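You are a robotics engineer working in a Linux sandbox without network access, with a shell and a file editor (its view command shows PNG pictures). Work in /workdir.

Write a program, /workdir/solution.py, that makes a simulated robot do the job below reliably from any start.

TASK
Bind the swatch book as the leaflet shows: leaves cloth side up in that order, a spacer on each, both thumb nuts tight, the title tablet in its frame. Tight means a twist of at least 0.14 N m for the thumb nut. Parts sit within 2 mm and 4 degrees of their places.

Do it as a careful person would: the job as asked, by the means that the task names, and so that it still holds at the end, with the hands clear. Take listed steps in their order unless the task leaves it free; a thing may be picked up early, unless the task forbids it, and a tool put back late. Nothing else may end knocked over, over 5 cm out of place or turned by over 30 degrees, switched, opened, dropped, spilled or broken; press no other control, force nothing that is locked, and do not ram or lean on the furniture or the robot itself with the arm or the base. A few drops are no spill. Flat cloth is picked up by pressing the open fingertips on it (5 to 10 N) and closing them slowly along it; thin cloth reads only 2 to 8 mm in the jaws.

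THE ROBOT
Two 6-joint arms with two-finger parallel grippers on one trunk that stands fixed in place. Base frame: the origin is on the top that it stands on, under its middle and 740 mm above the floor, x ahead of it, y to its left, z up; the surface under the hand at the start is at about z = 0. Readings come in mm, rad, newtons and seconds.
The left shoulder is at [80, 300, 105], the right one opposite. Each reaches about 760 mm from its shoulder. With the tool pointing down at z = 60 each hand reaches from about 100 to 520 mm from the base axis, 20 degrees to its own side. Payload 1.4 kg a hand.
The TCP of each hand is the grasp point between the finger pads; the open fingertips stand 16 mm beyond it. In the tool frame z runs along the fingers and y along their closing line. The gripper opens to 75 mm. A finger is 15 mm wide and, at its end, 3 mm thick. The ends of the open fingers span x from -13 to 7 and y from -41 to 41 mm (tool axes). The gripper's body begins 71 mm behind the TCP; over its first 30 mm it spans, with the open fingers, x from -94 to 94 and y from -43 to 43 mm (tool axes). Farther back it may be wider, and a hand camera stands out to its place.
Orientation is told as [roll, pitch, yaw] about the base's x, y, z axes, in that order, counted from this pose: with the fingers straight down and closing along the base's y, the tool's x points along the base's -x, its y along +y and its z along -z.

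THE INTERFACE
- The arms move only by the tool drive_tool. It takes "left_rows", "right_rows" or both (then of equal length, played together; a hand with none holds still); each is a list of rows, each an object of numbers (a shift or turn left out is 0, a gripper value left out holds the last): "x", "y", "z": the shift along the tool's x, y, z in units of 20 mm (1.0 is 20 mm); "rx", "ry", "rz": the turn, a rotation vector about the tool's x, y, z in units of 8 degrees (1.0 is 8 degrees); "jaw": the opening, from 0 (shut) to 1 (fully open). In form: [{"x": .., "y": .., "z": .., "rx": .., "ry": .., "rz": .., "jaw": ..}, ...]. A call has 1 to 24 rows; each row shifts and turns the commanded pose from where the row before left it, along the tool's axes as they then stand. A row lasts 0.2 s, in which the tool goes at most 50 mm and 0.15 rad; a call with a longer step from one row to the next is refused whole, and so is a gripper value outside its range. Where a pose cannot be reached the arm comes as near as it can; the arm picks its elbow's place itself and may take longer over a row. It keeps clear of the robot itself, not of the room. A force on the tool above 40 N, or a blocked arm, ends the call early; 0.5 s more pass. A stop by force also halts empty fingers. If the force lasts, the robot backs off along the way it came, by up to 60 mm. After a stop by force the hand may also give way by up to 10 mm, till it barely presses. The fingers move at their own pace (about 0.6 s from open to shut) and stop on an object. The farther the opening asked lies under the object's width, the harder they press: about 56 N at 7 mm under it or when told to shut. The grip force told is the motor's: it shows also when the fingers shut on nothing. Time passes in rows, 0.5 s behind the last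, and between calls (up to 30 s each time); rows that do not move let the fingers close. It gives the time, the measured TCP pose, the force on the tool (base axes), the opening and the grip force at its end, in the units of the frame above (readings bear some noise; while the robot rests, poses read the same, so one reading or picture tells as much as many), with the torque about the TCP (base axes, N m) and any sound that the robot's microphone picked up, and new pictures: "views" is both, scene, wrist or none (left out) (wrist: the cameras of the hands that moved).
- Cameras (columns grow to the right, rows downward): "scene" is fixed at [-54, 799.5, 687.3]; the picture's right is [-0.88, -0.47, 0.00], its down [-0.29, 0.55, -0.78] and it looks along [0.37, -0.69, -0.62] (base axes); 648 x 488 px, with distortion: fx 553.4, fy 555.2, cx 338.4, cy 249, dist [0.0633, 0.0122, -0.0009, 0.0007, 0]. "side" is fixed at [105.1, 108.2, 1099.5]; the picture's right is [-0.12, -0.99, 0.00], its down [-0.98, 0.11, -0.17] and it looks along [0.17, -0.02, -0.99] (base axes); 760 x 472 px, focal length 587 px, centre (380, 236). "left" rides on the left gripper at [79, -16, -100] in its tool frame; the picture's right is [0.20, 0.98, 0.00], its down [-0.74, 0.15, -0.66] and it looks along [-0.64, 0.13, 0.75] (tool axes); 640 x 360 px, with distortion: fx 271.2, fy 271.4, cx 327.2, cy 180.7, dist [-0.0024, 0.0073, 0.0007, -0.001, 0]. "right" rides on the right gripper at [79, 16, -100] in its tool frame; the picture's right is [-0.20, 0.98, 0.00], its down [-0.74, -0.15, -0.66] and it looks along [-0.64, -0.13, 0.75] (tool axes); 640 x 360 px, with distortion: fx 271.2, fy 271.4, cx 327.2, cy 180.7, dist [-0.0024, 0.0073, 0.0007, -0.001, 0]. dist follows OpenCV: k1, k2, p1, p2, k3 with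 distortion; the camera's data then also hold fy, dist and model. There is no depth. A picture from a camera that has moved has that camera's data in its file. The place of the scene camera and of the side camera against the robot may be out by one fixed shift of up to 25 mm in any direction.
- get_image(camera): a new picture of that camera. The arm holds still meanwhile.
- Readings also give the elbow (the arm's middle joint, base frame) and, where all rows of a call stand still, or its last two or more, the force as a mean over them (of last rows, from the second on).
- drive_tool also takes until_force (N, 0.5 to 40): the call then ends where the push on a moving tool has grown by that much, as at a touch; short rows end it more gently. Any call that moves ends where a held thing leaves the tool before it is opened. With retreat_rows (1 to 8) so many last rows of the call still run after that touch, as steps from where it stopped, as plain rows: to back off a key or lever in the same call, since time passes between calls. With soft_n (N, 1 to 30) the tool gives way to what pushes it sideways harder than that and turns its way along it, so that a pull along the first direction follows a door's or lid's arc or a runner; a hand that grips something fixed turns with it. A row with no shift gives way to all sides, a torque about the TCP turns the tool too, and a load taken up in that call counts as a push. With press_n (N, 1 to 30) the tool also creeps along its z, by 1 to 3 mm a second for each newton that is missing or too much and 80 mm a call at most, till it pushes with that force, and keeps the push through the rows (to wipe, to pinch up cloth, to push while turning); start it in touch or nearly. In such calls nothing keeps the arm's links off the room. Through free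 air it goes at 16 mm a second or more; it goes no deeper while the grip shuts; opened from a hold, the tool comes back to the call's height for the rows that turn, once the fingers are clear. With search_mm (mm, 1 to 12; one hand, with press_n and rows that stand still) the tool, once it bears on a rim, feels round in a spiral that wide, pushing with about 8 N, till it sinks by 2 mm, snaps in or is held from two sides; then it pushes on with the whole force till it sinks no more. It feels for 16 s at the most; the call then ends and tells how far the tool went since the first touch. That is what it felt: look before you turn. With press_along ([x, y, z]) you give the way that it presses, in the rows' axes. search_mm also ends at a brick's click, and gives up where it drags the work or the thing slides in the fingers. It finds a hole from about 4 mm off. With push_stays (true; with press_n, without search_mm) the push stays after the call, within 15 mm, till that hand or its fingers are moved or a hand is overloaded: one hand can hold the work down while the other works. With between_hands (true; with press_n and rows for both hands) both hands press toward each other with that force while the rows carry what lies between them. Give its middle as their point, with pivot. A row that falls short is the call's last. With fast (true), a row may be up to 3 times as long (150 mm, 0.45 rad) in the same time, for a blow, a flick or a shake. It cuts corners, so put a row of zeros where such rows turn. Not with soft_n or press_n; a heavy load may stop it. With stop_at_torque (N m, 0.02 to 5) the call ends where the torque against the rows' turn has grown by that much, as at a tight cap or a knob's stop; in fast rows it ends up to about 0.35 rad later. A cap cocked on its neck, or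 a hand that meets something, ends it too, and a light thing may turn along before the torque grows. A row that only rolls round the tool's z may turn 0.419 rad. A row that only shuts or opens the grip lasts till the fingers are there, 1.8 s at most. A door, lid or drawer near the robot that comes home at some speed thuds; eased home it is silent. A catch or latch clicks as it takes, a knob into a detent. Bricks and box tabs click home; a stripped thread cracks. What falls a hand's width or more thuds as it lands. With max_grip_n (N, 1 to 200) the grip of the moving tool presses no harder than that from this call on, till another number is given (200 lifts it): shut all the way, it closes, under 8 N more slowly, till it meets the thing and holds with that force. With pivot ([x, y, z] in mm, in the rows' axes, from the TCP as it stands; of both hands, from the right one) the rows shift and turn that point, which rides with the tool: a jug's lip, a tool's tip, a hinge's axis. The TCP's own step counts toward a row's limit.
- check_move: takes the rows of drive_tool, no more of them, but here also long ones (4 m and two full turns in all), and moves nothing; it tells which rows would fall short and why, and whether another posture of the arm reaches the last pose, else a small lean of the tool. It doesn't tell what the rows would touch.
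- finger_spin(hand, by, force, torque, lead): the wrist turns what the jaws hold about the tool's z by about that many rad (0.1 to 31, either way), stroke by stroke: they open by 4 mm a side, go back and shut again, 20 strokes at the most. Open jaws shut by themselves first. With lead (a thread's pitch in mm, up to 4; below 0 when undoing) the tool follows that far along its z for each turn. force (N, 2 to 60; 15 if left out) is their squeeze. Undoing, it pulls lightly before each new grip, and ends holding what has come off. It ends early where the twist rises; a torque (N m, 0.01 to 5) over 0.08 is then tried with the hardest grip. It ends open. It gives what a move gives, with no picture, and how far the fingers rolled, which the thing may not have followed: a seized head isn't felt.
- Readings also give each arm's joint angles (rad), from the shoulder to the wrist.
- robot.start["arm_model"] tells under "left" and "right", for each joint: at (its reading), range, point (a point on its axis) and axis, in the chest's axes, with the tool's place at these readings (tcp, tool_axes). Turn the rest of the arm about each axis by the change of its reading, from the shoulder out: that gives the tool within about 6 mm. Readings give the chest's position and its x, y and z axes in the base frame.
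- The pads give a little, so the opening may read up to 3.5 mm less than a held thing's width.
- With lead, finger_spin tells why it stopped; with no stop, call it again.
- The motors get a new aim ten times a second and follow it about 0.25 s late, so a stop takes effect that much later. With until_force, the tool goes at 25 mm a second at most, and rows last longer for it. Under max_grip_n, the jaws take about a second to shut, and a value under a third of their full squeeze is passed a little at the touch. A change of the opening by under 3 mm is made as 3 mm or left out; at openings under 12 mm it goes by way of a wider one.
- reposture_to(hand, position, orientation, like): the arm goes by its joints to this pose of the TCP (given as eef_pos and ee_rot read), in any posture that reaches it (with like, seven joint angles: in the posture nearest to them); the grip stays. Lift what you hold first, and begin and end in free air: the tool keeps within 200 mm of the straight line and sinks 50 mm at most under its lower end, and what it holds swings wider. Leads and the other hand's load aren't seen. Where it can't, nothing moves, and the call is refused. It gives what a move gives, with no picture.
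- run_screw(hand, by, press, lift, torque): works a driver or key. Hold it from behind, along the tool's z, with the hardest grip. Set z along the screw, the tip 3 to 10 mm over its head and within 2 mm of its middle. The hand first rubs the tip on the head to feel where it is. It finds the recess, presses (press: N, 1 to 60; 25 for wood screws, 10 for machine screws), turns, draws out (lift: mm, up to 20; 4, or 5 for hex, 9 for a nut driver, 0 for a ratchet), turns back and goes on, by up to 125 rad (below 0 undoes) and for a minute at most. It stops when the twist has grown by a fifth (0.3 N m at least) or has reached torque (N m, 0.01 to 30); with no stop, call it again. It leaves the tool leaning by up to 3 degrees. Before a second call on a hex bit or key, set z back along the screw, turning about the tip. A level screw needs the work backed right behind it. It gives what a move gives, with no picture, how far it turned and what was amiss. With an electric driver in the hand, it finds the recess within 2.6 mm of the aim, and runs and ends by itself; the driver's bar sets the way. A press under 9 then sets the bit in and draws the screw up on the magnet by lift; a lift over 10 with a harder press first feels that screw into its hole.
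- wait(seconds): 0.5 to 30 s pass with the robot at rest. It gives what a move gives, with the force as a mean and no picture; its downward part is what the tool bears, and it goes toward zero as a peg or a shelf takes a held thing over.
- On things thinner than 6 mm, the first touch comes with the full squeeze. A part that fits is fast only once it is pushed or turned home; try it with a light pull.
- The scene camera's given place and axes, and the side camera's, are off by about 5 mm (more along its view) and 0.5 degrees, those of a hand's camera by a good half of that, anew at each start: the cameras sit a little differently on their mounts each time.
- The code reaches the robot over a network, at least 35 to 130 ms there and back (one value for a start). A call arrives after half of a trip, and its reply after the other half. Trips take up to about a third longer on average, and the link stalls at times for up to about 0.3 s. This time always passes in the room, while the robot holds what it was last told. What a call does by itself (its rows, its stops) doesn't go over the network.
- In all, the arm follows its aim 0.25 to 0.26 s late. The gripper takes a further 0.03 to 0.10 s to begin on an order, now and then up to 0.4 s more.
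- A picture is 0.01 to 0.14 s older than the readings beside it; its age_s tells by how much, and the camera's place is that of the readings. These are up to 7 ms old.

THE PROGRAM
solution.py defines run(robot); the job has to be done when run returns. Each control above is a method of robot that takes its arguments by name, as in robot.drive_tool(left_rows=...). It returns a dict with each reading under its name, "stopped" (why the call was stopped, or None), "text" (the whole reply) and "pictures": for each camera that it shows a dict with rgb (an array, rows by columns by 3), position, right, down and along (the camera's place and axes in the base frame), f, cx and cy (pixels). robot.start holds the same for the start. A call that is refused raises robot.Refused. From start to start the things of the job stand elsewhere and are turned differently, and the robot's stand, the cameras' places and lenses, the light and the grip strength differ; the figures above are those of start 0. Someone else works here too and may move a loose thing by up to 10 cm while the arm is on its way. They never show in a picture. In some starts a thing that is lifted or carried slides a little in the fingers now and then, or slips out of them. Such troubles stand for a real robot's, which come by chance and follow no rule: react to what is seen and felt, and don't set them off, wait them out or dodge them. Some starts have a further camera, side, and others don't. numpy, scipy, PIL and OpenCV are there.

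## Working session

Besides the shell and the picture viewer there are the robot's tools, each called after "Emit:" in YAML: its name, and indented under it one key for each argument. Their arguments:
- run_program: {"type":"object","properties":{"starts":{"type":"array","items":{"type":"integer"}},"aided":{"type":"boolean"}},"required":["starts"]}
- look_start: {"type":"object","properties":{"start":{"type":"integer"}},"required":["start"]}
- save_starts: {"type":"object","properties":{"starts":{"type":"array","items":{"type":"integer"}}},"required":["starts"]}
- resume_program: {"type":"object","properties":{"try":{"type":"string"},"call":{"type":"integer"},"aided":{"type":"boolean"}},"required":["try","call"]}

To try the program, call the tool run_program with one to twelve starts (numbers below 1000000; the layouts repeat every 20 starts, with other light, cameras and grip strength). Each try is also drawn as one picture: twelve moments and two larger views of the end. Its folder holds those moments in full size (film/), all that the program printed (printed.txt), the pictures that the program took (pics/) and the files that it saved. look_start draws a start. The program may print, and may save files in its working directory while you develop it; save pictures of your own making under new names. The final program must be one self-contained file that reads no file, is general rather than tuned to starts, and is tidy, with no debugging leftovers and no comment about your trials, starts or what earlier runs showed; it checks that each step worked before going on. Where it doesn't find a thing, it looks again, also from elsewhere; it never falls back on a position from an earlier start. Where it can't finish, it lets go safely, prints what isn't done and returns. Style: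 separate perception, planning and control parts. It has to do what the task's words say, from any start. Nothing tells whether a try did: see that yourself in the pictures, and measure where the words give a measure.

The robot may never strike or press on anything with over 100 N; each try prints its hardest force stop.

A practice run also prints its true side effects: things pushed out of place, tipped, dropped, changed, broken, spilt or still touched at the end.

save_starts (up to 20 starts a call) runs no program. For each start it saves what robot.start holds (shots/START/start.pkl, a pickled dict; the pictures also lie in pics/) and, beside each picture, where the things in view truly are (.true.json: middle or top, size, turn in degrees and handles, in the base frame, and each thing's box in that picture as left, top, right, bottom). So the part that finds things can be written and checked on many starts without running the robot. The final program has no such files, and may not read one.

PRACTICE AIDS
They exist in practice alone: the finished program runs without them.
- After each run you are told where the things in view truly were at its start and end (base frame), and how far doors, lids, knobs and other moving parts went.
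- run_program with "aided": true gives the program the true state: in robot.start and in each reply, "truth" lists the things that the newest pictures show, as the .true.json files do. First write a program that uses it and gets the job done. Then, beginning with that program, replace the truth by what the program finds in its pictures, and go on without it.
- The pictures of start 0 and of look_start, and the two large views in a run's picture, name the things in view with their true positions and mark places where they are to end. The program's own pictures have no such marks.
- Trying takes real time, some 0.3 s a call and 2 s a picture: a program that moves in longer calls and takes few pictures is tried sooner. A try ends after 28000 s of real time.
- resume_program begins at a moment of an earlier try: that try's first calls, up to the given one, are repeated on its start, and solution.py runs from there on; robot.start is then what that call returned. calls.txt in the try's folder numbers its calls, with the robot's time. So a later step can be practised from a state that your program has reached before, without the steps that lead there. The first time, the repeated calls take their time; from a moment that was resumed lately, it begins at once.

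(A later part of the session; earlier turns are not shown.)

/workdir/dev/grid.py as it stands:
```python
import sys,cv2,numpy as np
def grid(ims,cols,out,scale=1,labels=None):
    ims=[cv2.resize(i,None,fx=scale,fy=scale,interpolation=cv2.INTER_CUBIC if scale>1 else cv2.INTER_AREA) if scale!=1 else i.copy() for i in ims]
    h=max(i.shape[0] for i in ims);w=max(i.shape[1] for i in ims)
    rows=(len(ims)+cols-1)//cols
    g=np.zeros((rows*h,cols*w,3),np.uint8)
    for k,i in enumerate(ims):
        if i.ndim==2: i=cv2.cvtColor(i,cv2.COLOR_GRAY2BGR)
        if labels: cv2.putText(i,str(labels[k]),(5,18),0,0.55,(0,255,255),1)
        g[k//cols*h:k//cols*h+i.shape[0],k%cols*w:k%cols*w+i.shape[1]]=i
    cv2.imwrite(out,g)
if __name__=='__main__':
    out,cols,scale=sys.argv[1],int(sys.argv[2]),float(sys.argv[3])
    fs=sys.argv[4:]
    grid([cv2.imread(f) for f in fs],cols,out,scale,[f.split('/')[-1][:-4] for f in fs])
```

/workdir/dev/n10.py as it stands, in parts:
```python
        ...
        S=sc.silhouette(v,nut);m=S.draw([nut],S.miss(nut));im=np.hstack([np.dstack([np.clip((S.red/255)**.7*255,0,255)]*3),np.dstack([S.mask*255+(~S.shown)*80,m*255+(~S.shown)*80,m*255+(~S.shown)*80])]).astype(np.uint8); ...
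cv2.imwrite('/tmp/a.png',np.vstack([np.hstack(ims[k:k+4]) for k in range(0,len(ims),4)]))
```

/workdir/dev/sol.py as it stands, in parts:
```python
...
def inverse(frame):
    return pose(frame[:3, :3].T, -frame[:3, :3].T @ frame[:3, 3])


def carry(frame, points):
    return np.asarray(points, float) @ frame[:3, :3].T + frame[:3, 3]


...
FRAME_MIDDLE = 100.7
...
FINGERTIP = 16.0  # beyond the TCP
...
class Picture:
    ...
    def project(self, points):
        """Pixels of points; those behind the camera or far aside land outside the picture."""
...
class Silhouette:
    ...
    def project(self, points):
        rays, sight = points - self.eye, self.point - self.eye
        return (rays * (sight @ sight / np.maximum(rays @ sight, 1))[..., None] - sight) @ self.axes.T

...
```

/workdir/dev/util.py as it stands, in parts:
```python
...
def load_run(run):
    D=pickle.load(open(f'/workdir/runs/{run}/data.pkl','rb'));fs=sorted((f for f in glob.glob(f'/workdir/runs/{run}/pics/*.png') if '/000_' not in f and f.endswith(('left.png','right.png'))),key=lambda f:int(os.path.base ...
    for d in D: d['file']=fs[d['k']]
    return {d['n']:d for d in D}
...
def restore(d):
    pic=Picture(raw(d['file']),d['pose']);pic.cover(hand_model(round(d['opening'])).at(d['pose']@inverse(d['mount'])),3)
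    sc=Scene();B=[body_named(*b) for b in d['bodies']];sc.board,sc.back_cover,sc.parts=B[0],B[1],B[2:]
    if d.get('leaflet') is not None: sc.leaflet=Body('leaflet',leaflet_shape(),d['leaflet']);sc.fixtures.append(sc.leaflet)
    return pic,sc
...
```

Emit:
resume_program:
  try: "022_start5"
  call: 819
  aided: true

```text
start 5: the program ran to its end; ended at 1460 s after 107 calls; force stops 0; side effects: sw title is still touched; picture: runs/024_start5/film.png
truly, at the start (base frame, mm): red swatch leaf middle [410.0, -215.0, 17.0], turned 0.0 degrees; card spacer middle [255.0, 470.0, 16.0], turned -90.0 degrees; yellow swatch leaf middle [410.0, 305.0, 17.0], turned 0.0 degrees; card spacer middle [255.0, 360.0, 16.0], turned -90.0 degrees; green swatch leaf middle [410.0, -305.0, 17.0], turned 0.0 degrees; card spacer middle [255.0, 250.0, 16.0], turned -90.0 degrees; blue swatch leaf middle [410.0, 485.0, 17.0], turned 0.0 degrees; card spacer middle [255.0, -180.0, 16.0], turned -90.0 degrees; purple swatch leaf middle [410.0, 395.0, 17.0], turned 0.0 degrees; card spacer middle [255.0, -290.0, 16.0], turned -90.0 degrees; front cover middle [412.0, -125.0, 18.0], turned 0.0 degrees; title tablet middle [455.0, 170.0, 17.0], turned -90.0 degrees; thumb nut middle [297.0, -57.0, 13.0], turned 152.0 degrees; thumb nut middle [210.0, 134.0, 13.0], turned 125.0 degrees; binding board middle [370.0, 90.0, 7.0], turned -90.0 degrees; back cover middle [330.0, 88.0, 28.0], turned -90.0 degrees
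truly, at the end (base frame, mm): red swatch leaf middle [332.0, 91.0, 13.0], turned -89.0 degrees; card spacer middle [332.0, 148.0, 25.0], turned 90.0 degrees; yellow swatch leaf middle [332.0, 91.0, 18.0], turned -89.0 degrees; card spacer middle [331.0, 148.0, 19.0], turned 91.0 degrees; green swatch leaf middle [332.0, 91.0, 24.0], turned -90.0 degrees; card spacer middle [331.0, 148.0, 14.0], turned 91.0 degrees; blue swatch leaf middle [331.0, 91.0, 29.0], turned -90.0 degrees; card spacer middle [331.0, 147.0, 30.0], turned -90.0 degrees; purple swatch leaf middle [331.0, 91.0, 35.0], turned -90.0 degrees; card spacer middle [331.0, 148.0, 36.0], turned 90.0 degrees; front cover middle [331.0, 89.0, 41.0], turned -90.0 degrees; title tablet middle [331.0, 47.0, 44.0], turned -90.0 degrees; thumb nut middle [331.0, 124.0, 49.0], turned 21.0 degrees; thumb nut middle [331.0, 172.0, 49.0], turned -53.0 degrees; back cover middle [331.0, 89.0, 28.0], turned -90.0 degrees; binding board middle [371.0, 90.0, 7.0], turned -90.0 degrees
Traceback (most recent call last):
END 926 t 1460.2 cpu 18
```

```bash
cd /workdir; r=$(ls -d runs/*/ | tail -1); echo $r; grep -E "CASE|RESULT|IS_IN|SEATING|STOPPED|SOUND|Error|Trace|home_in|stir" $r/log.txt | cut -c1-150
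```

```text
runs/024_start5/
#### CASE None
      home_in 842 tries 4 [ 0.04 -0.35  0.55  0.1   0.12  0.21]
      IS_IN 844 False [ 1.   1.1  0.   0.3 -0.2  0.3]
      IS_IN 845 False [ 0.8  0.9  0.   0.5 -0.6  0. ]
      IS_IN 846 False [ 0.3  1.5  0.1  0.6 -0.7  0. ]
      IS_IN 847 False [ 1.   0.5 -0.   0.7 -0.8 -0.1]
      IS_IN 848 False [ 0.7  0.3  0.1  0.9 -1.  -0.1]
      IS_IN 849 False [ 0.7  0.3  0.1  0.9 -1.  -0.1]
      IS_IN 850 True [ 0.4  0.2  0.1  1.  -1.1 -0.1]
      SEATING 859 [ 0.19 -0.65  1.85 -1.1  -9.97  1.14]
859 == stir
      home_in 866 tries 4 [ 0.17  0.12 -0.83  0.22 -0.15  0.24]
      SEATING 876 [ 0.17 -0.66  1.98 -1.15 -9.99  1.13]
876 == stir
      home_in 883 tries 4 [ 0.05  0.21 -0.76  0.12  0.14  0.02]
      SEATING 893 [  0.19  -0.72   1.99  -1.22 -10.19   1.06]
893 == stir
      home_in 900 tries 4 [-0.26  0.07 -0.36 -0.12 -0.08 -0.08]
RESULT trouble the tablet is not seated in its frame
#### CASE None
Traceback (most recent call last):
```

```bash
cd /workdir; ls runs | tail -2; cut -c1-200 runs/024_start5/log.txt | tail -75
```

```text
023_start5
024_start5
  look 835 l [334.  48.  84.] innov [ 0.2  0.2 -1.1  0.1 -0.2  0.2] n327 0.86 t0.5 F [1.7, -1.2, -0.6]
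      load 1.00 [333.9  47.1  67.    0.3   0.4 -90.9] dgrip [-0.   0.   0.1 -0.1  0.1 -0.1]  ERR [0.5 0.6 0.5] yaw -89.3/-90.0 tilt 0.5/1
      measure front cover 0.79 [333.5 145.5  37.5  -0.   -0.  -91.7] d [-0.4 -0.3  0.3 -0.   0.  -0.2] ERR [ 0.2 -0.   0.2] yaw -90.0/-90.0 tilt 0.0/0
  look 838 l [330.  47.  67.] innov [ 0.4  0.3 -0.1  0.  -0.   0.1] n352 0.87 t0.5 F [1.8, -1.4, 0.5]
      load 1.00 [330.4  45.7  49.4   0.2  -0.2 -91.8] dgrip [-0.   0.1 -0.1 -0.1 -0.2  0.1]  ERR [0.  0.1 0.9] yaw -90.2/-90.0 tilt 0.3/0
      measure front cover 0.83 [333.5 145.4  37.5   0.    0.  -91.7] d [-0. -0.  0.  0. -0.  0.] ERR [ 0.2 -0.1  0.1] yaw -90.0/-90.0 tilt 0.0/0
      home_in 842 tries 4 [ 0.04 -0.35  0.55  0.1   0.12  0.21]
  look 844 l [332.  44.  62.] innov [ 0.5  0.4 -0.1 -0.1 -0.   0. ] n335 0.86 t0.5 F [0.7, -1.3, 2.9]
      load 1.00 [331.6  43.5  44.8   0.3  -0.2 -91.4] dgrip [-0.   0.  -0.  -0.1 -0.1 -0.1]  ERR [ 0.3 -0.   0.3] yaw -89.7/-90.0 tilt 0.3/0
      measure front cover 0.81 [333.4 145.2  37.7  -0.    0.1 -91.7] d [-0.1 -0.2  0.1  0.   0.   0. ] ERR [ 0.1 -0.3  0.2] yaw -90.0/-90.0 tilt 0.1/0
      IS_IN 844 False [ 1.   1.1  0.   0.3 -0.2  0.3]
      IS_IN 845 False [ 0.8  0.9  0.   0.5 -0.6  0. ]
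      IS_IN 846 False [ 0.3  1.5  0.1  0.6 -0.7  0. ]
      IS_IN 847 False [ 1.   0.5 -0.   0.7 -0.8 -0.1]
      IS_IN 848 False [ 0.7  0.3  0.1  0.9 -1.  -0.1]
      IS_IN 849 False [ 0.7  0.3  0.1  0.9 -1.  -0.1]
      IS_IN 850 True [ 0.4  0.2  0.1  1.  -1.1 -0.1]
  look 855 l [343.  63. 102.] innov [-0.2 -0.2 -0.2  0.2 -0.3 -0.1] n971 0.84 t0.9 F [1.2, -1.5, -0.2]
  look 857 l [358.  47. 101.] innov [ 0.3  0.1 -0.7  0.2 -0.2  0. ] n597 0.79 t0.5 F [7.1, -5.7, 2.6]
  look 859 l [346.  25.  97.] innov [ 0.7 -0.  -1.   0.1 -0.1  0.2] n412 0.74 t0.4 F [1.3, -2.1, 1.1]
      measure front cover 0.64 [333.9 145.2  37.3   0.    0.1 -91.9] d [ 0.5 -0.  -0.3  0.  -0.  -0.2] ERR [ 0.5 -0.3 -0.2] yaw -90.2/-90.0 tilt 0.1/0
      measure tablet 0.79 [331.7  44.5  42.9  10.   -0.9 -90.6] d [  0.2  -0.6   1.9  -1.1 -10.    1.1] ERR [ 1.  -0.   0.4] yaw -88.9/-89.0 tilt 10.1/9
      SEATING 859 [ 0.19 -0.65  1.85 -1.1  -9.97  1.14]
859 == stir
      jaws 861 0.0 44.7
      home_in 866 tries 4 [ 0.17  0.12 -0.83  0.22 -0.15  0.24]
  look 872 l [344.  64. 100.] innov [ 0.1  0.3 -0.1  0.1 -0.4 -0.1] n889 0.84 t0.9 F [-0.2, -0.1, 0.2]
  look 874 l [359.  45. 102.] innov [ 1.3  0.7 -0.7  0.2 -0.2 -0. ] n537 0.84 t0.6 F [5.3, -4.2, 2.6]
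  look 876 l [345.  24.  96.] innov [ 0.6 -0.  -0.9  0.2 -0.1  0.3] n401 0.68 t0.4 F [2.6, -1.7, 0.4]
      measure front cover 0.67 [334.1 145.2  37.1   0.1   0.1 -91.9] d [ 0.2 -0.  -0.3  0.  -0.  -0. ] ERR [ 0.6 -0.4 -0.4] yaw -90.3/-90.0 tilt 0.1/0
      measure tablet 0.80 [331.9  44.4  42.7  10.1  -0.9 -90.6] d [  0.2  -0.7   2.   -1.2 -10.    1.1] ERR [ 0.1 -0.1  0.2] yaw -89.0/-89.0 tilt 10.1/9
      SEATING 876 [ 0.17 -0.66  1.98 -1.15 -9.99  1.13]
876 == stir
      jaws 878 0.0 0.1
      home_in 883 tries 4 [ 0.05  0.21 -0.76  0.12  0.14  0.02]
  look 889 l [345.  63.  98.] innov [-0.7 -0.2 -0.1  0.1 -0.4 -0.2] n911 0.82 t0.8 F [-1.2, 0.4, -0.9]
  look 891 l [359.  46. 102.] innov [ 1.5  0.6 -0.4 -0.  -0.4  0.1] n615 0.78 t0.6 F [-7.2, 6.1, -4.4]
  look 893 l [345.  24.  97.] innov [ 0.4 -0.1 -0.8  0.2 -0.1  0.2] n401 0.67 t0.4 F [0.3, 0.6, 0.1]
      measure front cover 0.68 [334.3 145.2  36.8   0.1   0.1 -91.8] d [ 0.2  0.1 -0.2 -0.  -0.   0.1] ERR [ 0.8 -0.3 -0.7] yaw -90.2/-90.0 tilt 0.2/0
      measure tablet 0.81 [332.1  44.4  42.5  10.3  -1.  -90.7] d [  0.2  -0.7   2.   -1.2 -10.2   1.1] ERR [ 0.4 -0.1 -0. ] yaw -89.0/-89.0 tilt 10.4/9
      SEATING 893 [  0.19  -0.72   1.99  -1.22 -10.19   1.06]
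893 == stir
      jaws 895 0.0 23.2
      home_in 900 tries 4 [-0.26  0.07 -0.36 -0.12 -0.08 -0.08]
RESULT trouble the tablet is not seated in its frame
903 #### next tablet t 1427.4 cpu 14
  look 906 l [337.  62. 119.] innov [ 0.  -0.4 -0.  -0.  -0.2  0. ] n670 0.86 t0.7 F [0.2, -0.1, -0.1]
  look 908 l [319.  60. 118.] innov [-1.  -0.4 -0.5  0.  -0.4 -0.2] n873 0.78 t0.9 F [-5.2, 4.8, -3.4]
  look 911 l [352.  51. 123.] innov [ 0.6  0.1 -0.2  0.1 -0.1  0.2] n335 0.76 t0.4 F [-1.5, 0.8, -1.3]
    FOUND tablet [332.3  44.6  42.6  10.3  -1.  -90.4] ([(0.77), (0.65)], 3, (0.71), 0) ERR [0.5 0.1 0. ] yaw -88.7/-89.0 tilt 10.4/9
  find_parts 3 t0.0 missing [] hints []
#### CASE None
911 == pick left tablet t 1442.8 [332.3  44.6  42.6  10.3  -1.  -90.4] tool [329.   54.9  61.1 169.7   1.   89.6]
  look 915 l [328.  56.  98.] innov [-0.2  0.1 -0.6  0.1 -0.1  0.1] n475 0.77 t0.5 F [1.2, -0.3, -0.9]
      measure tablet 1.00 [332.4  44.5  42.6  10.3  -1.1 -90. ] d [ 0.1 -0.1  0.  -0.1  0.   0.4] ERR [ 0.6 -0.   0. ] yaw -88.4/-89.0 tilt 10.4/9
  look 918 l [329.  55.  74.] innov [-0.3 -0.3 -0.4 -0.2  0.   0.1] n677 0.79 t0.6 F [3.2, -6.3, 1.0]
      measure tablet 1.00 [332.5  44.8  42.6  10.3  -1.1 -90. ] d [ 0.1  0.4  0.   0.  -0.  -0. ] ERR [0.7 0.4 0.1] yaw -88.4/-89.0 tilt 10.4/9
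      jaws 925 0.0 7.8
Traceback (most recent call last):
  File "solution.py", line 2088, in run
    job=resume(robot,STATE);EXPERIMENT(job) if 'EXPERIMENT' in globals() else job.work()
                            ~~~~~~~~~~^^^^^
  File "solution.py", line 2105, in EXPERIMENT
    a,grip,spot=P.next_carry(tablet,goal);H.pick(arm,tablet,grip)
                                          ~~~~~~^^^^^^^^^^^^^^^^^
  File "solution.py", line 1994, in g
    def g(self,*a,**k): return after(f,self,*a,**k)
                               ~~~~~^^^^^^^^^^^^^^^
  File "solution.py", line 2045, in _step
    print(_LOG['n'],'==',_n,arm.side,part.name,'t',_LOG['t'],pz(part.pose) if _n=='pick' else pz(a[0]),('tool '+str(pz(part.pose@inverse(a[1])))) if _n=='pick' else '');return f(self,arm,*a,**k)
                                                                                                                                                                                ~^^^^^^^^^^^^^^^^^
  File "solution.py", line 1651, in pick
    raise Lost(part, "was not between the jaws")
sol.Lost: the tablet was not between the jaws
END 926 t 1460.2 cpu 18
```

```bash
cd /workdir && cut -c1-200 runs/024_start5/log.txt | head -12; cd dev; cat > v1.py <<'EOF'
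from util import *
D=load_run(sys.argv[1]);ims=[]
for n in map(int,sys.argv[2:]):
    d=D[n];pic,sc=restore(d);t=[p for p in sc.parts if p.kind=='tablet'];c=[p for p in sc.parts if p.kind=='front cover'][0]
    p=pic.project(carry(c.pose,(FRAME_MIDDLE,0,7)));tool=d['pose']@inverse(d['mount'])
    if t and t[0].held: print(n,'tips over underside',carry(inverse(t[0].pose)@tool,[(x,0,FINGERTIP) for x in (6.9,-5.2)]).round(1))
    im=cv2.getRectSubPix(np.ascontiguousarray(pic.rgb[...,::-1]),(150,150),tuple(p));im=cv2.resize(np.clip((im/255)**.6*255,0,255).astype(np.uint8),None,fx=3.6,fy=3.6,interpolation=cv2.INTER_CUBIC);cv2.putText(im,str(n),(2,14),0,.5,(0,0,255));ims.append(im)
ims+=[np.zeros_like(ims[0])]*(-len(ims)%3)
cv2.imwrite('/tmp/a.png',np.vstack([np.hstack(ims[k:k+3]) for k in range(0,len(ims),3)]))
EOF
python v1.py 024_start5 838 844 855 857 859 918
```

```text
#### CASE None
819 == pick left tablet t 1276.3 [460.  164.5  14.    0.    0.  -91.8] tool [460.  164.5  33.  180.    0.   88.2]
  look 824 l [462. 163.  73.] innov [ 0.6 -1.2  0.3 -0.   0.1  0. ] n1463 0.92 t1.0 F [1.6, -0.4, 1.9]
      measure tablet 0.91 [460.1 165.6  14.    0.    0.  -91.5] d [ 0.   1.1 -0.   0.  -0.   0.2] ERR [ 0.2  0.7 -0.5] yaw -89.9/-90.0 tilt 0.0/0
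  look 827 l [460. 166.  46.] innov [ 0.5  0.1  0.  -0.1 -0.1  0. ] n1348 0.88 t0.9 F [-0.7, -0.3, -0.5]
      measure tablet 1.00 [460.1 165.4  14.    0.    0.  -91.5] d [ 0.1 -0.3 -0.   0.  -0.   0. ] ERR [ 0.3  0.5 -0.5] yaw -89.9/-90.0 tilt 0.0/0
      jaws 830 21.1 33.7
  look 832 l [460. 166.  48.] innov [ 0.5  0.  -0.4 -0.  -0.   0.1] n1326 0.87 t1.0 F [2.3, -1.4, -1.0]
      load 1.00 [459.9 165.   30.3  -0.1   0.1 -91.4] dgrip [-0.5 -0.   0.1 -0.1 -0.  -0.1]  ERR [ 0.1  0.1 -0.2] yaw -89.7/-90.0 tilt 0.1/0
832 == seat left tablet t 1296.8 [331.4  45.1  41.5   0.    0.  -91.4] 
  look 835 l [334.  48.  84.] innov [ 0.2  0.2 -1.1  0.1 -0.2  0.2] n327 0.86 t0.5 F [1.7, -1.2, -0.6]
      load 1.00 [333.9  47.1  67.    0.3   0.4 -90.9] dgrip [-0.   0.   0.1 -0.1  0.1 -0.1]  ERR [0.5 0.6 0.5] yaw -89.3/-90.0 tilt 0.5/1
838 tips over underside [[-7.9 -0.1  1.4]
 [ 4.2 -0.1  1.3]]
844 tips over underside [[-7.9 -0.1  1.4]
 [ 4.2 -0.1  1.3]]
```

View /tmp/a.png

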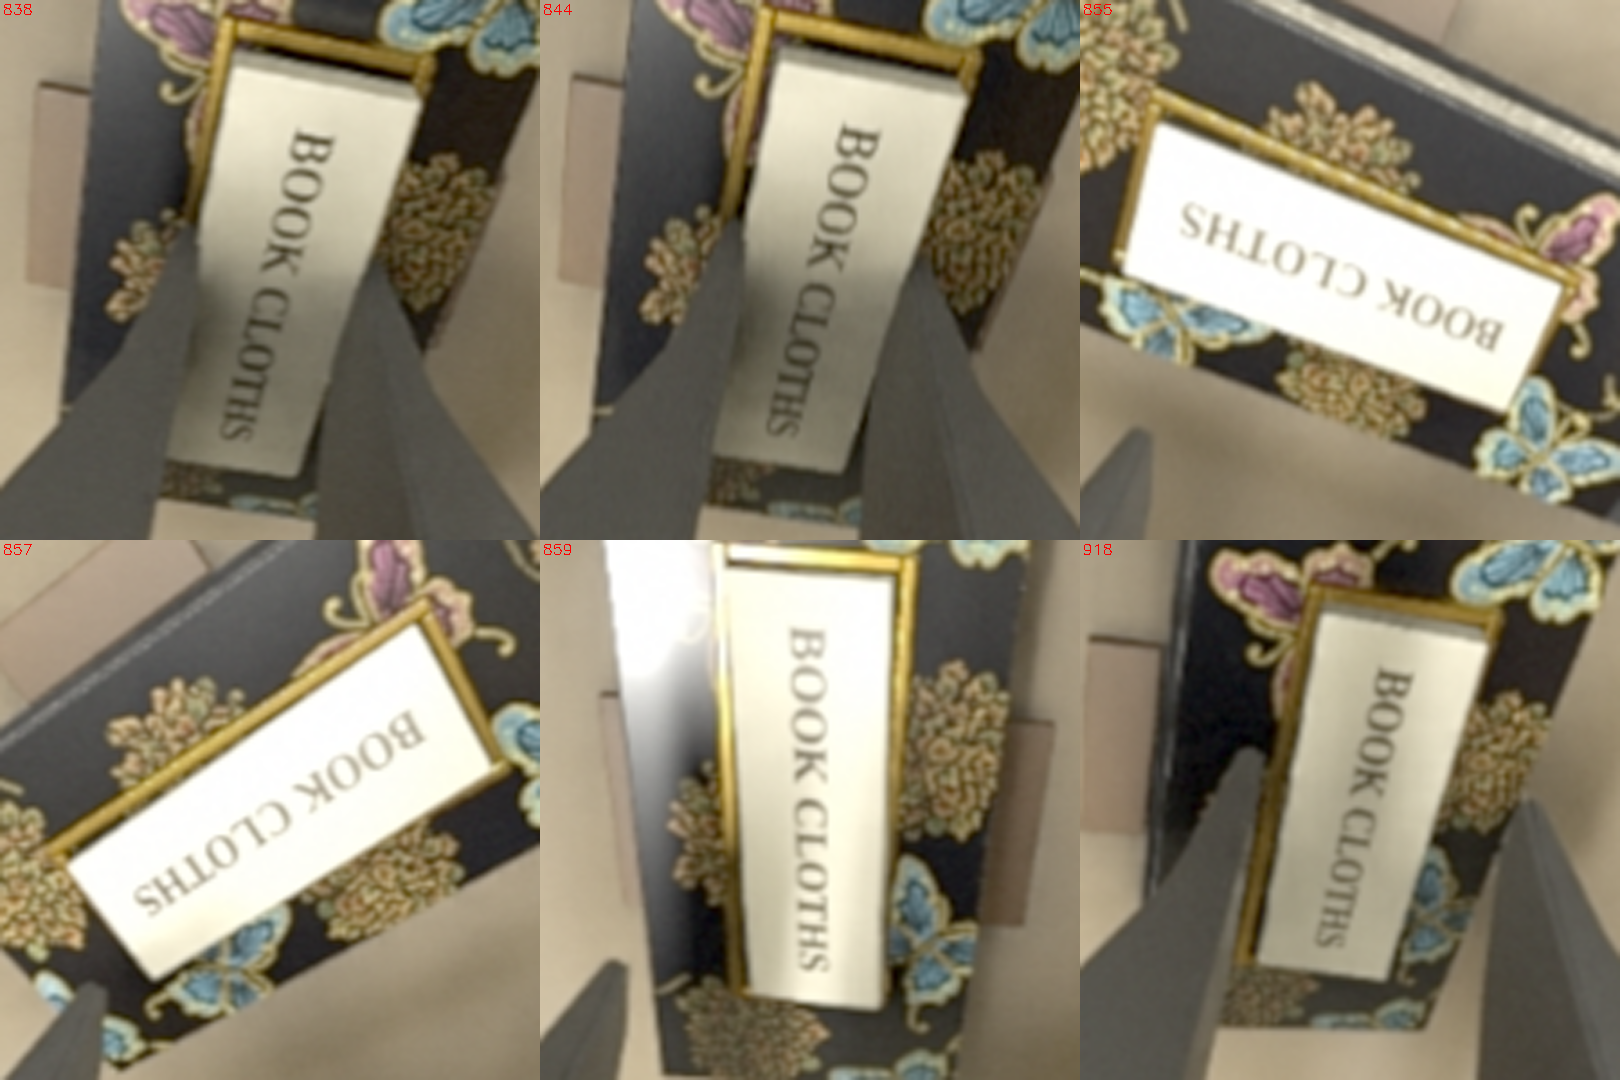

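```bash
cd /workdir && wc -l src/*.py && cat src/7_handling.py
```

```text
  111 src/0_geometry.py
  196 src/1_shapes.py
  307 src/2_edges.py
  155 src/3a_scene.py
  258 src/3b_finder.py
  106 src/4_kinematics.py
  241 src/5_planner.py
  185 src/6_arm.py
  257 src/7_handling.py
  140 src/8_job.py
 1956 total


# ======================================================================================================
# Control: handling the parts
# ======================================================================================================

GRIP_FORCE, SPIN_FORCE = 35, 22
TIGHT = 0.19  # N m beyond the twist of a nut that runs free
WRIST_SWING = 1.97
AIMS = ((0, 0), (0.9, 0), (-0.9, 0), (0, 0.8), (0, -0.8), (1.9, 0), (-1.9, 0))  # tried in turn, in the tool's axes

# Slacks
PLAY = ((0.7, 0.7, 0.3), (0.1, 0.1, 0.4))
ON_POSTS = ((0.5, 0.5, 1.5), (1.0, 1.0, 0.7))
IN_FRAME = ((1.5, 1.5, 1.5), (4.0, 2.0, 2.0))


class Handling:
    """Steps that move parts. Each checks its outcome and raises Trouble where that is wrong."""

    def __init__(self, scene, planner, arms):
        self.scene, self.planner, self.arms = scene, planner, arms

    def rise(self, arm):
        target = arm.lifted(arm.pose, TRAVEL_HEIGHT)
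        if not arm.reaches(target, -0.1):
            arm.swing(arm.raised(arm.joints, TRAVEL_HEIGHT), 0)
        elif target[2, 3] > arm.pose[2, 3] + 3:
            arm.move(target)

    def park(self, arm):
        side = np.sign(arm.foot[1])
        rest = tool_pose((arm.foot[0] + 200, arm.foot[1] + side * 60, 150), side * 0.3)
        if length(arm.pose[:3, 3] - rest[:3, 3]) > 40:
            self.rise(arm)
            arm.swing(arm.joints_for(rest), TRAVEL_HEIGHT)

    def travel(self, arm, target):
        """Goes over all that stands on the board to above a pose, the other arm out of the way."""
        for other in self.arms:
            if other is not arm:
                self.park(other)
        self.rise(arm)
        goal = arm.raised(arm.joints_for(arm.lifted(target, TRAVEL_HEIGHT)), TRAVEL_HEIGHT)
        for _ in range(2):
            if not arm.swing(goal, TRAVEL_HEIGHT):
                break
            if arm.miss(arm.calibration.tool(goal)) < 25:
                return
        raise Trouble(f"the {arm.side} arm did not get to {target[:3, 3].round()}")

    def go_to_view(self, arm, tool):
        self.travel(arm, tool)
        if arm.opening < FULL_OPENING - 4:
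            arm.set_jaws(FULL_OPENING)

    def view(self, arm, tool):
        self.go_to_view(arm, tool)
        return self.scene.look(arm)

    def confirm(self, arm, part, slack=NEAR, within=4.0):
        """Looks at a part and measures it; it has to be about where it was thought to be."""
        expected, picture = part.position, self.scene.look(arm)
        shows = self.scene.measure([picture], part, slack) or self.scene.measure([picture], part, ASKEW)
        if not shows or length(part.position - expected) > within:
            raise Lost(part, "is not where it was")
        part.found, part.gone = True, False
        return picture

    def check_load(self, arm):
        picture, load = self.scene.look(arm), arm.load
        if load.slide > SLID if load.kind == "nut" else load.support <= SEEN:
            raise Trouble(f"the {load.name} has slid in the fingers")
        return picture

    def pick(self, arm, part, grip):
        def over(height):
            return shifted(part.pose @ inverse(grip), UP * height)

        self.travel(arm, over(40))
        arm.set_jaws(part.width + JAW_ROOM)
        arm.move(over(40))
        self.confirm(arm, part)
        arm.settle(over(14), 1.5)
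        self.confirm(arm, part)
        arm.settle(over(14), 1.5)
        arm.move(over(0), 8)
        arm.settle(over(0), 0.4, 5) if part.kind == 'tablet' else arm.settle(over(0), 0.6, 2)
        arm.set_jaws(0, GRIP_FORCE)
        if not part.width - 4 < arm.opening < part.width + 2:
            arm.set_jaws(part.width + JAW_ROOM)
            raise Lost(part, "was not between the jaws")
        arm.hold(part)
        arm.shift(UP * 20, 10)
        self.check_load(arm)

    def let_go(self, arm, place):
        """Opens the jaws over the place where the load comes to lie, and withdraws."""
        part = arm.forget_load()
        part.pose = place
        arm.set_jaws(part.width + JAW_ROOM)
        arm.shift(UP * 40)
        return part

    def put_down(self, arm, spot):
        def over(height):
            return shifted(self.planner.release_place(arm.load, spot, arm.grip), UP * height) @ inverse(arm.grip)

        self.travel(arm, over(20))
        arm.move(over(20))
        self.scene.look(arm)
        arm.move(over(5), 10)
        arm.settle(over(0.5), 1.0, 2)
        if arm.miss(over(0.5)) > 10:
            raise Trouble(f"the {arm.load.name} did not get down to its spot")
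        part = self.let_go(arm, spot)
        if tilt(spot) > 2 * DEG or part.kind == "nut":  # it may tip or roll
            part.lose()
        else:
            self.confirm(arm, part)

    def insert(self, arm, base, rim, depth, is_in, slides=0):
        """Sinks the load into an opening of a base, or over its posts. At rim, a pose in the base's frame, it first
        meets them. The arm pushes lightly to depth below that, may slide the load toward its aim, and tries again a
        little aside till is_in holds for the load's pose counted from the rim."""
        def over(height, aside=(0, 0)):
            return shifted(base.pose @ rim, UP * height) @ inverse(arm.grip) @ flat(*aside)

        def place():
            return inverse(base.pose @ rim) @ arm.load.pose

        def look():
            picture = self.check_load(arm)
            if arm.load.kind == "tablet":  # the front cover has some play on the posts
                self.scene.measure([picture], base, PLAY)

        self.travel(arm, over(0))
        look()
        arm.move(over(9))
        arm.settle(over(4), 1.2, 2)
        look()
        for aside in AIMS:
            arm.home_in(over(2.5, aside))
            stroke = place()[2, 3] + depth
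            arm.shift(-UP * stroke, 2.5)
            look()
            for _ in range(slides):
                if not is_in(place()):
                    arm.move(nudged(arm.pose, twist_between(arm.pose, over(0, aside)) * (1, 1, 0, 0, 0, 1)))
            if is_in(place()):
                return
            arm.shift(UP * (stroke + 1), 5)
        raise Trouble(f"the {arm.load.name} did not go in")

    def thread(self, arm, goal):
        """Slips the held part over the posts, down to its goal."""
        part, base = arm.load, self.scene.back_cover
        rim = inverse(base.pose) @ goal
        self.insert(arm, base, shifted(rim, UP * (POST_TOP - rim[2, 3])), 7,
                    lambda place: carry(place, [(x, 0, 0) for x in POSTS])[:, 2].max() < -3)
        arm.move(shifted(self.planner.release_place(part, goal, arm.grip), UP * 0.5) @ inverse(arm.grip), 8)
        self.let_go(arm, goal)
        picture = self.confirm(arm, part, ON_POSTS)
        if part.position[2] - goal[2, 3] > 1.8:
            raise Trouble(f"the {part.name} hangs on the posts")
        part.pose = flat(*part.position[:2], goal[2, 3], heading(part.pose))
        self.scene.measure([picture], base, base.slack)

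    def screw(self, arm, goal):
        """Sets the held nut on its post and turns it tight."""
        base = self.scene.back_cover
        rim = inverse(base.pose) @ goal
        self.insert(arm, base, shifted(rim, UP * (POST_TOP - rim[2, 3])), 5, lambda place: place[2, 3] < -1.2)
        nut = arm.forget_load()
        nut.pose, nut.fitted = goal, True
        try:
            self.tighten(arm, nut)
        finally:
            arm.set_jaws(nut.width + JAW_ROOM)
            arm.shift(UP * 40)

    def tighten(self, arm, nut):
        """Runs down the nut that the jaws hold, stroke by stroke, and then pulls it tight."""
        idle, turned = [], 0.0
        for _ in range(24):
            start = arm.joints[5]
            ran_free = arm.roll(1.07 * (start + WRIST_SWING), stop_at_torque=0.12)
            turned += start - arm.joints[5]
            if ran_free and len(idle) < 5:
                idle.append(arm.twist())
            if ran_free or arm.joints[5] < -0.7:
                self.regrip(arm, nut)
            if not ran_free and idle and turned > 6 * np.pi and self.pull_tight(arm, np.median(idle)):
                return
        raise Trouble("a nut does not get tight")

    def regrip(self, arm, nut):
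        """Lets go of a nut on its post, turns the wrist back and takes the nut again."""
        arm.set_jaws(nut.width + 8)
        arm.roll(1.07 * (arm.joints[5] - WRIST_SWING))
        arm.settle(tool_at_tips(nut.position + UP * 5, tool_yaw(arm.pose), 0), 1.3, 2)
        arm.set_jaws(0, SPIN_FORCE)
        if arm.opening < nut.width - 4:
            nut.fitted = False
            raise Lost(nut, "has come off its post")

    def pull_tight(self, arm, idle):
        """Turns on in small steps with the hardest grip; tells whether the twist rose far enough."""
        arm.set_jaws(0)
        start, lacking = arm.joints[5], TIGHT
        while lacking > 0 and arm.joints[5] > max(start - 1.2, -WRIST_SWING):
            if not arm.roll(np.clip(lacking, 0.04, 0.12), 0.06):
                break
            lacking = TIGHT - (arm.twist() - idle)
        return lacking <= 0

    def seat(self, arm, goal, cover):
        """Sets the held tablet into its frame."""
        rim = inverse(cover.pose) @ shifted(goal, UP * (FRAME_RIM - FRAME_FLOOR))
        self.insert(arm, cover, rim, 3, lambda place: np.abs(place[:2, 3]).max() < (1.0 if place[2, 3] < -1 else 0.5), 6)
        tablet, offset = self.let_go(arm, goal), inverse(cover.pose) @ goal
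        for _ in range(3):
            error = self.seating_error(arm, tablet, cover, offset)
            if length(error[:3]) < 1.2 and length(error[3:]) < 2 * DEG:
                return
            if length(error[:2]) < 5:
                self.stir(arm, tablet)
        raise Lost(tablet, "is not seated in its frame")

    def seating_error(self, arm, tablet, cover, offset):
        pictures = [self.view(*view) for view in self.planner.views_of(tablet.centre, 100, [arm])]
        self.scene.measure(pictures, cover, PLAY)
        tablet.pose = cover.pose @ offset
        if not self.scene.measure(pictures, tablet, IN_FRAME):
            raise Lost(tablet, "is not at its frame")
        return twist_between(cover.pose @ offset, tablet.pose)

    def stir(self, arm, tablet, press=3.0, radius=5.0):
        """Presses the shut fingertips lightly on a tablet that rests on its frame's rim, and rubs it round till it
        drops in."""
        top = carry(tablet.pose, UP * 5)
        touch = next(tool for tool in (tool_at_tips(top, heading(tablet.pose), lean * DEG) for lean in (0, 12, 24))
                     if arm.reaches(tool))
        self.travel(arm, touch)
        arm.set_jaws(0, 10)
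        arm.move(shifted(touch, UP * 8))
        arm.home_in(shifted(touch, UP * 3))
        centre = shifted(touch, -UP * (press + 1.5))
        angles = np.linspace(0, 4 * np.pi, 25)
        arm.follow([centre] + [shifted(centre, radius * np.array([np.cos(a), np.sin(a), 0])) for a in angles] + [centre], 3)
        arm.shift(UP * 30)

    def clear(self, arm):
        """Lifts the hand, and lays what it still holds on a free spot."""
        self.rise(arm)
        if arm.load:
            self.put_down(arm, self.planner.refuge(arm))
```

```bash
cd /workdir && cat src/8_job.py
```

```text
# ======================================================================================================
# The job
# ======================================================================================================

CARRIES = 10  # for one part, those that fail included


class Job:
    def __init__(self, robot):
        self.arms = [Arm(robot, "left"), Arm(robot, "right")]
        self.scene = Scene()
        self.finder, self.planner = Finder(self.scene), Planner(self.scene, self.arms)
        self.handling = Handling(self.scene, self.planner, self.arms)
        self.failures = (Trouble, robot.Refused)
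        self.order, self.pile = None, []

    def work(self):
        try:
            if not self.order:
                self.survey()
            self.bind()
        except Exception as failure:  # whatever it is, the hands have to come clear
            loose = [part.name for part in self.scene.parts if not part.fitted]
            print(f"Not done: {failure}. Still to be fitted: {', '.join(loose) or 'nothing'}.")
            if 'DEBUG' in globals(): __import__('traceback').print_exc(file=__import__('sys').stdout)
        self.finish()

    def bind(self):
        names = [name for cloth in self.order for name in (f"{cloth} leaf", "spacer")] + ["front cover"]
        for name in names[len(self.pile):]:
            height = BACK_COVER_TOP + sum(part.thickness for part in self.pile)
            self.pile.append(self.mount(name, self.scene.back_cover, flat(z=height), self.handling.thread))
        top = self.pile[-1]
        for post in POSTS[sum(part.fitted for part in self.scene.parts if part.kind == "nut"):]:
            height = BACK_COVER_TOP + sum(part.thickness for part in self.pile)
            self.mount("nut", self.scene.back_cover, flat(post, 0, height), self.handling.screw)
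        self.mount("tablet", top, flat(FRAME_MIDDLE, 0, FRAME_FLOOR), functools.partial(self.handling.seat, cover=top))

    def survey(self):
        """Finds the board with both arms, reads the leaflet and finds the parts."""
        pictures = []
        for arm in self.arms:
            arm.calibrate_mount()
            for tool in self.planner.table_views(arm, FIRST_VIEWS + FURTHER_VIEWS):
                self.handling.go_to_view(arm, tool)
                if self.finder.find_book(arm):
                    break
            else:
                raise Trouble(f"the {arm.side} hand's camera does not find the back cover")
            pictures += [self.handling.view(arm, tool) for tool in self.planner.table_views(arm, FIRST_VIEWS)]
        for view in self.planner.leaflet_views():
            self.order = self.finder.read_leaflet(self.handling.view(*view))
            if self.order:
                return self.search(lambda: all(part.found for part in self.scene.parts), pictures)
        raise Trouble("the leaflet can't be read")

    def search(self, is_done, pictures=()):
        """Looks for missing parts till is_done holds or no view is left: first where they were last seen, then
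        closely where a picture hints at one, then all over the table."""
        pictures, visited = list(pictures), []
        general = [(arm, tool) for arm in self.arms
                   for tool in self.planner.table_views(arm, FURTHER_VIEWS if pictures else FIRST_VIEWS + FURTHER_VIEWS)]
        for part in self.scene.parts:
            if part.gone:
                views = self.planner.close_views(part.name, part.centre * (1, 1, 0))
                near = [self.handling.view(*view) for view in views]
                self.finder.find_again(near, part)
                pictures, part.gone = pictures + near, False
        while True:
            hints = self.finder.find_parts(pictures)
            if is_done():
                return
            hints = [(name, point) for score, name, point in hints if score > (0.25 if general else 0.1)
                     and all(length(point - other) > 30 for other in visited)]
            if hints and len(visited) < 12:
                visited.append(hints[0][1])
                views = self.planner.close_views(*hints[0])
            elif general:
                views = [general.pop(0)]
            else:
                return
            pictures += [self.handling.view(*view) for view in views]

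    def next_part(self, name, last):
        """The loose part of a name to go on with: the last one, or else the one nearest to the mounting arm. Parts that
        have gone are looked for first."""
        def loose():
            return [part for part in self.scene.parts if part.name == name and part.found and not part.fitted]

        gone = [part for part in self.scene.parts if part.gone]
        if gone or not loose():
            self.search(lambda: loose() and all(part.found for part in gone))
        if not loose():
            self.search(loose)
        if not loose():
            raise LookupError(f"no {name} is to be seen")
        return min(loose(), key=lambda part: (part is not last, length(part.centre - self.arms[0].foot)))

    def mount(self, name, base, offset, fit):
        """Brings a part of a name to its place on a base, and has it fitted there."""
        part = None
        for _ in range(CARRIES):
            try:
                for arm in self.arms:
                    self.handling.clear(arm)
                part, goal = self.next_part(name, part), base.pose @ offset
                if not self.lies_at(part, goal):
                    arm, grip, spot = self.planner.next_carry(part, goal)
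                    self.handling.pick(arm, part, grip)
                    if spot is not None:
                        self.handling.put_down(arm, spot)
                        continue
                    goal = self.planner.goal_for(part, goal, arm.grip)
                    if goal is None:
                        raise Trouble(f"the {name} sits askew in the fingers")
                    fit(arm, goal)
                part.fitted = True
                return part
            except self.failures as failure:
                print(f"Trying again: {failure}.")
        raise Trouble(f"the {name} could not be fitted")

    def lies_at(self, part, goal):
        """Whether a part has fallen into its place."""
        turns = (0, np.pi) if part.kind == "spacer" else (0,)
        errors = [twist_between(goal @ flat(yaw=yaw), part.pose) for yaw in turns]
        return part.kind != "nut" and any(length(error[:3]) < 1.5 and length(error[3:]) < 3 * DEG for error in errors)

    def finish(self):
        for step, arm in itertools.product((self.handling.clear, self.handling.park), self.arms):
            try:
                step(arm)
            except self.failures as failure:
                print(f"The {arm.side} hand did not come clear: {failure}.")


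def run(robot):
    Job(robot).work()
```

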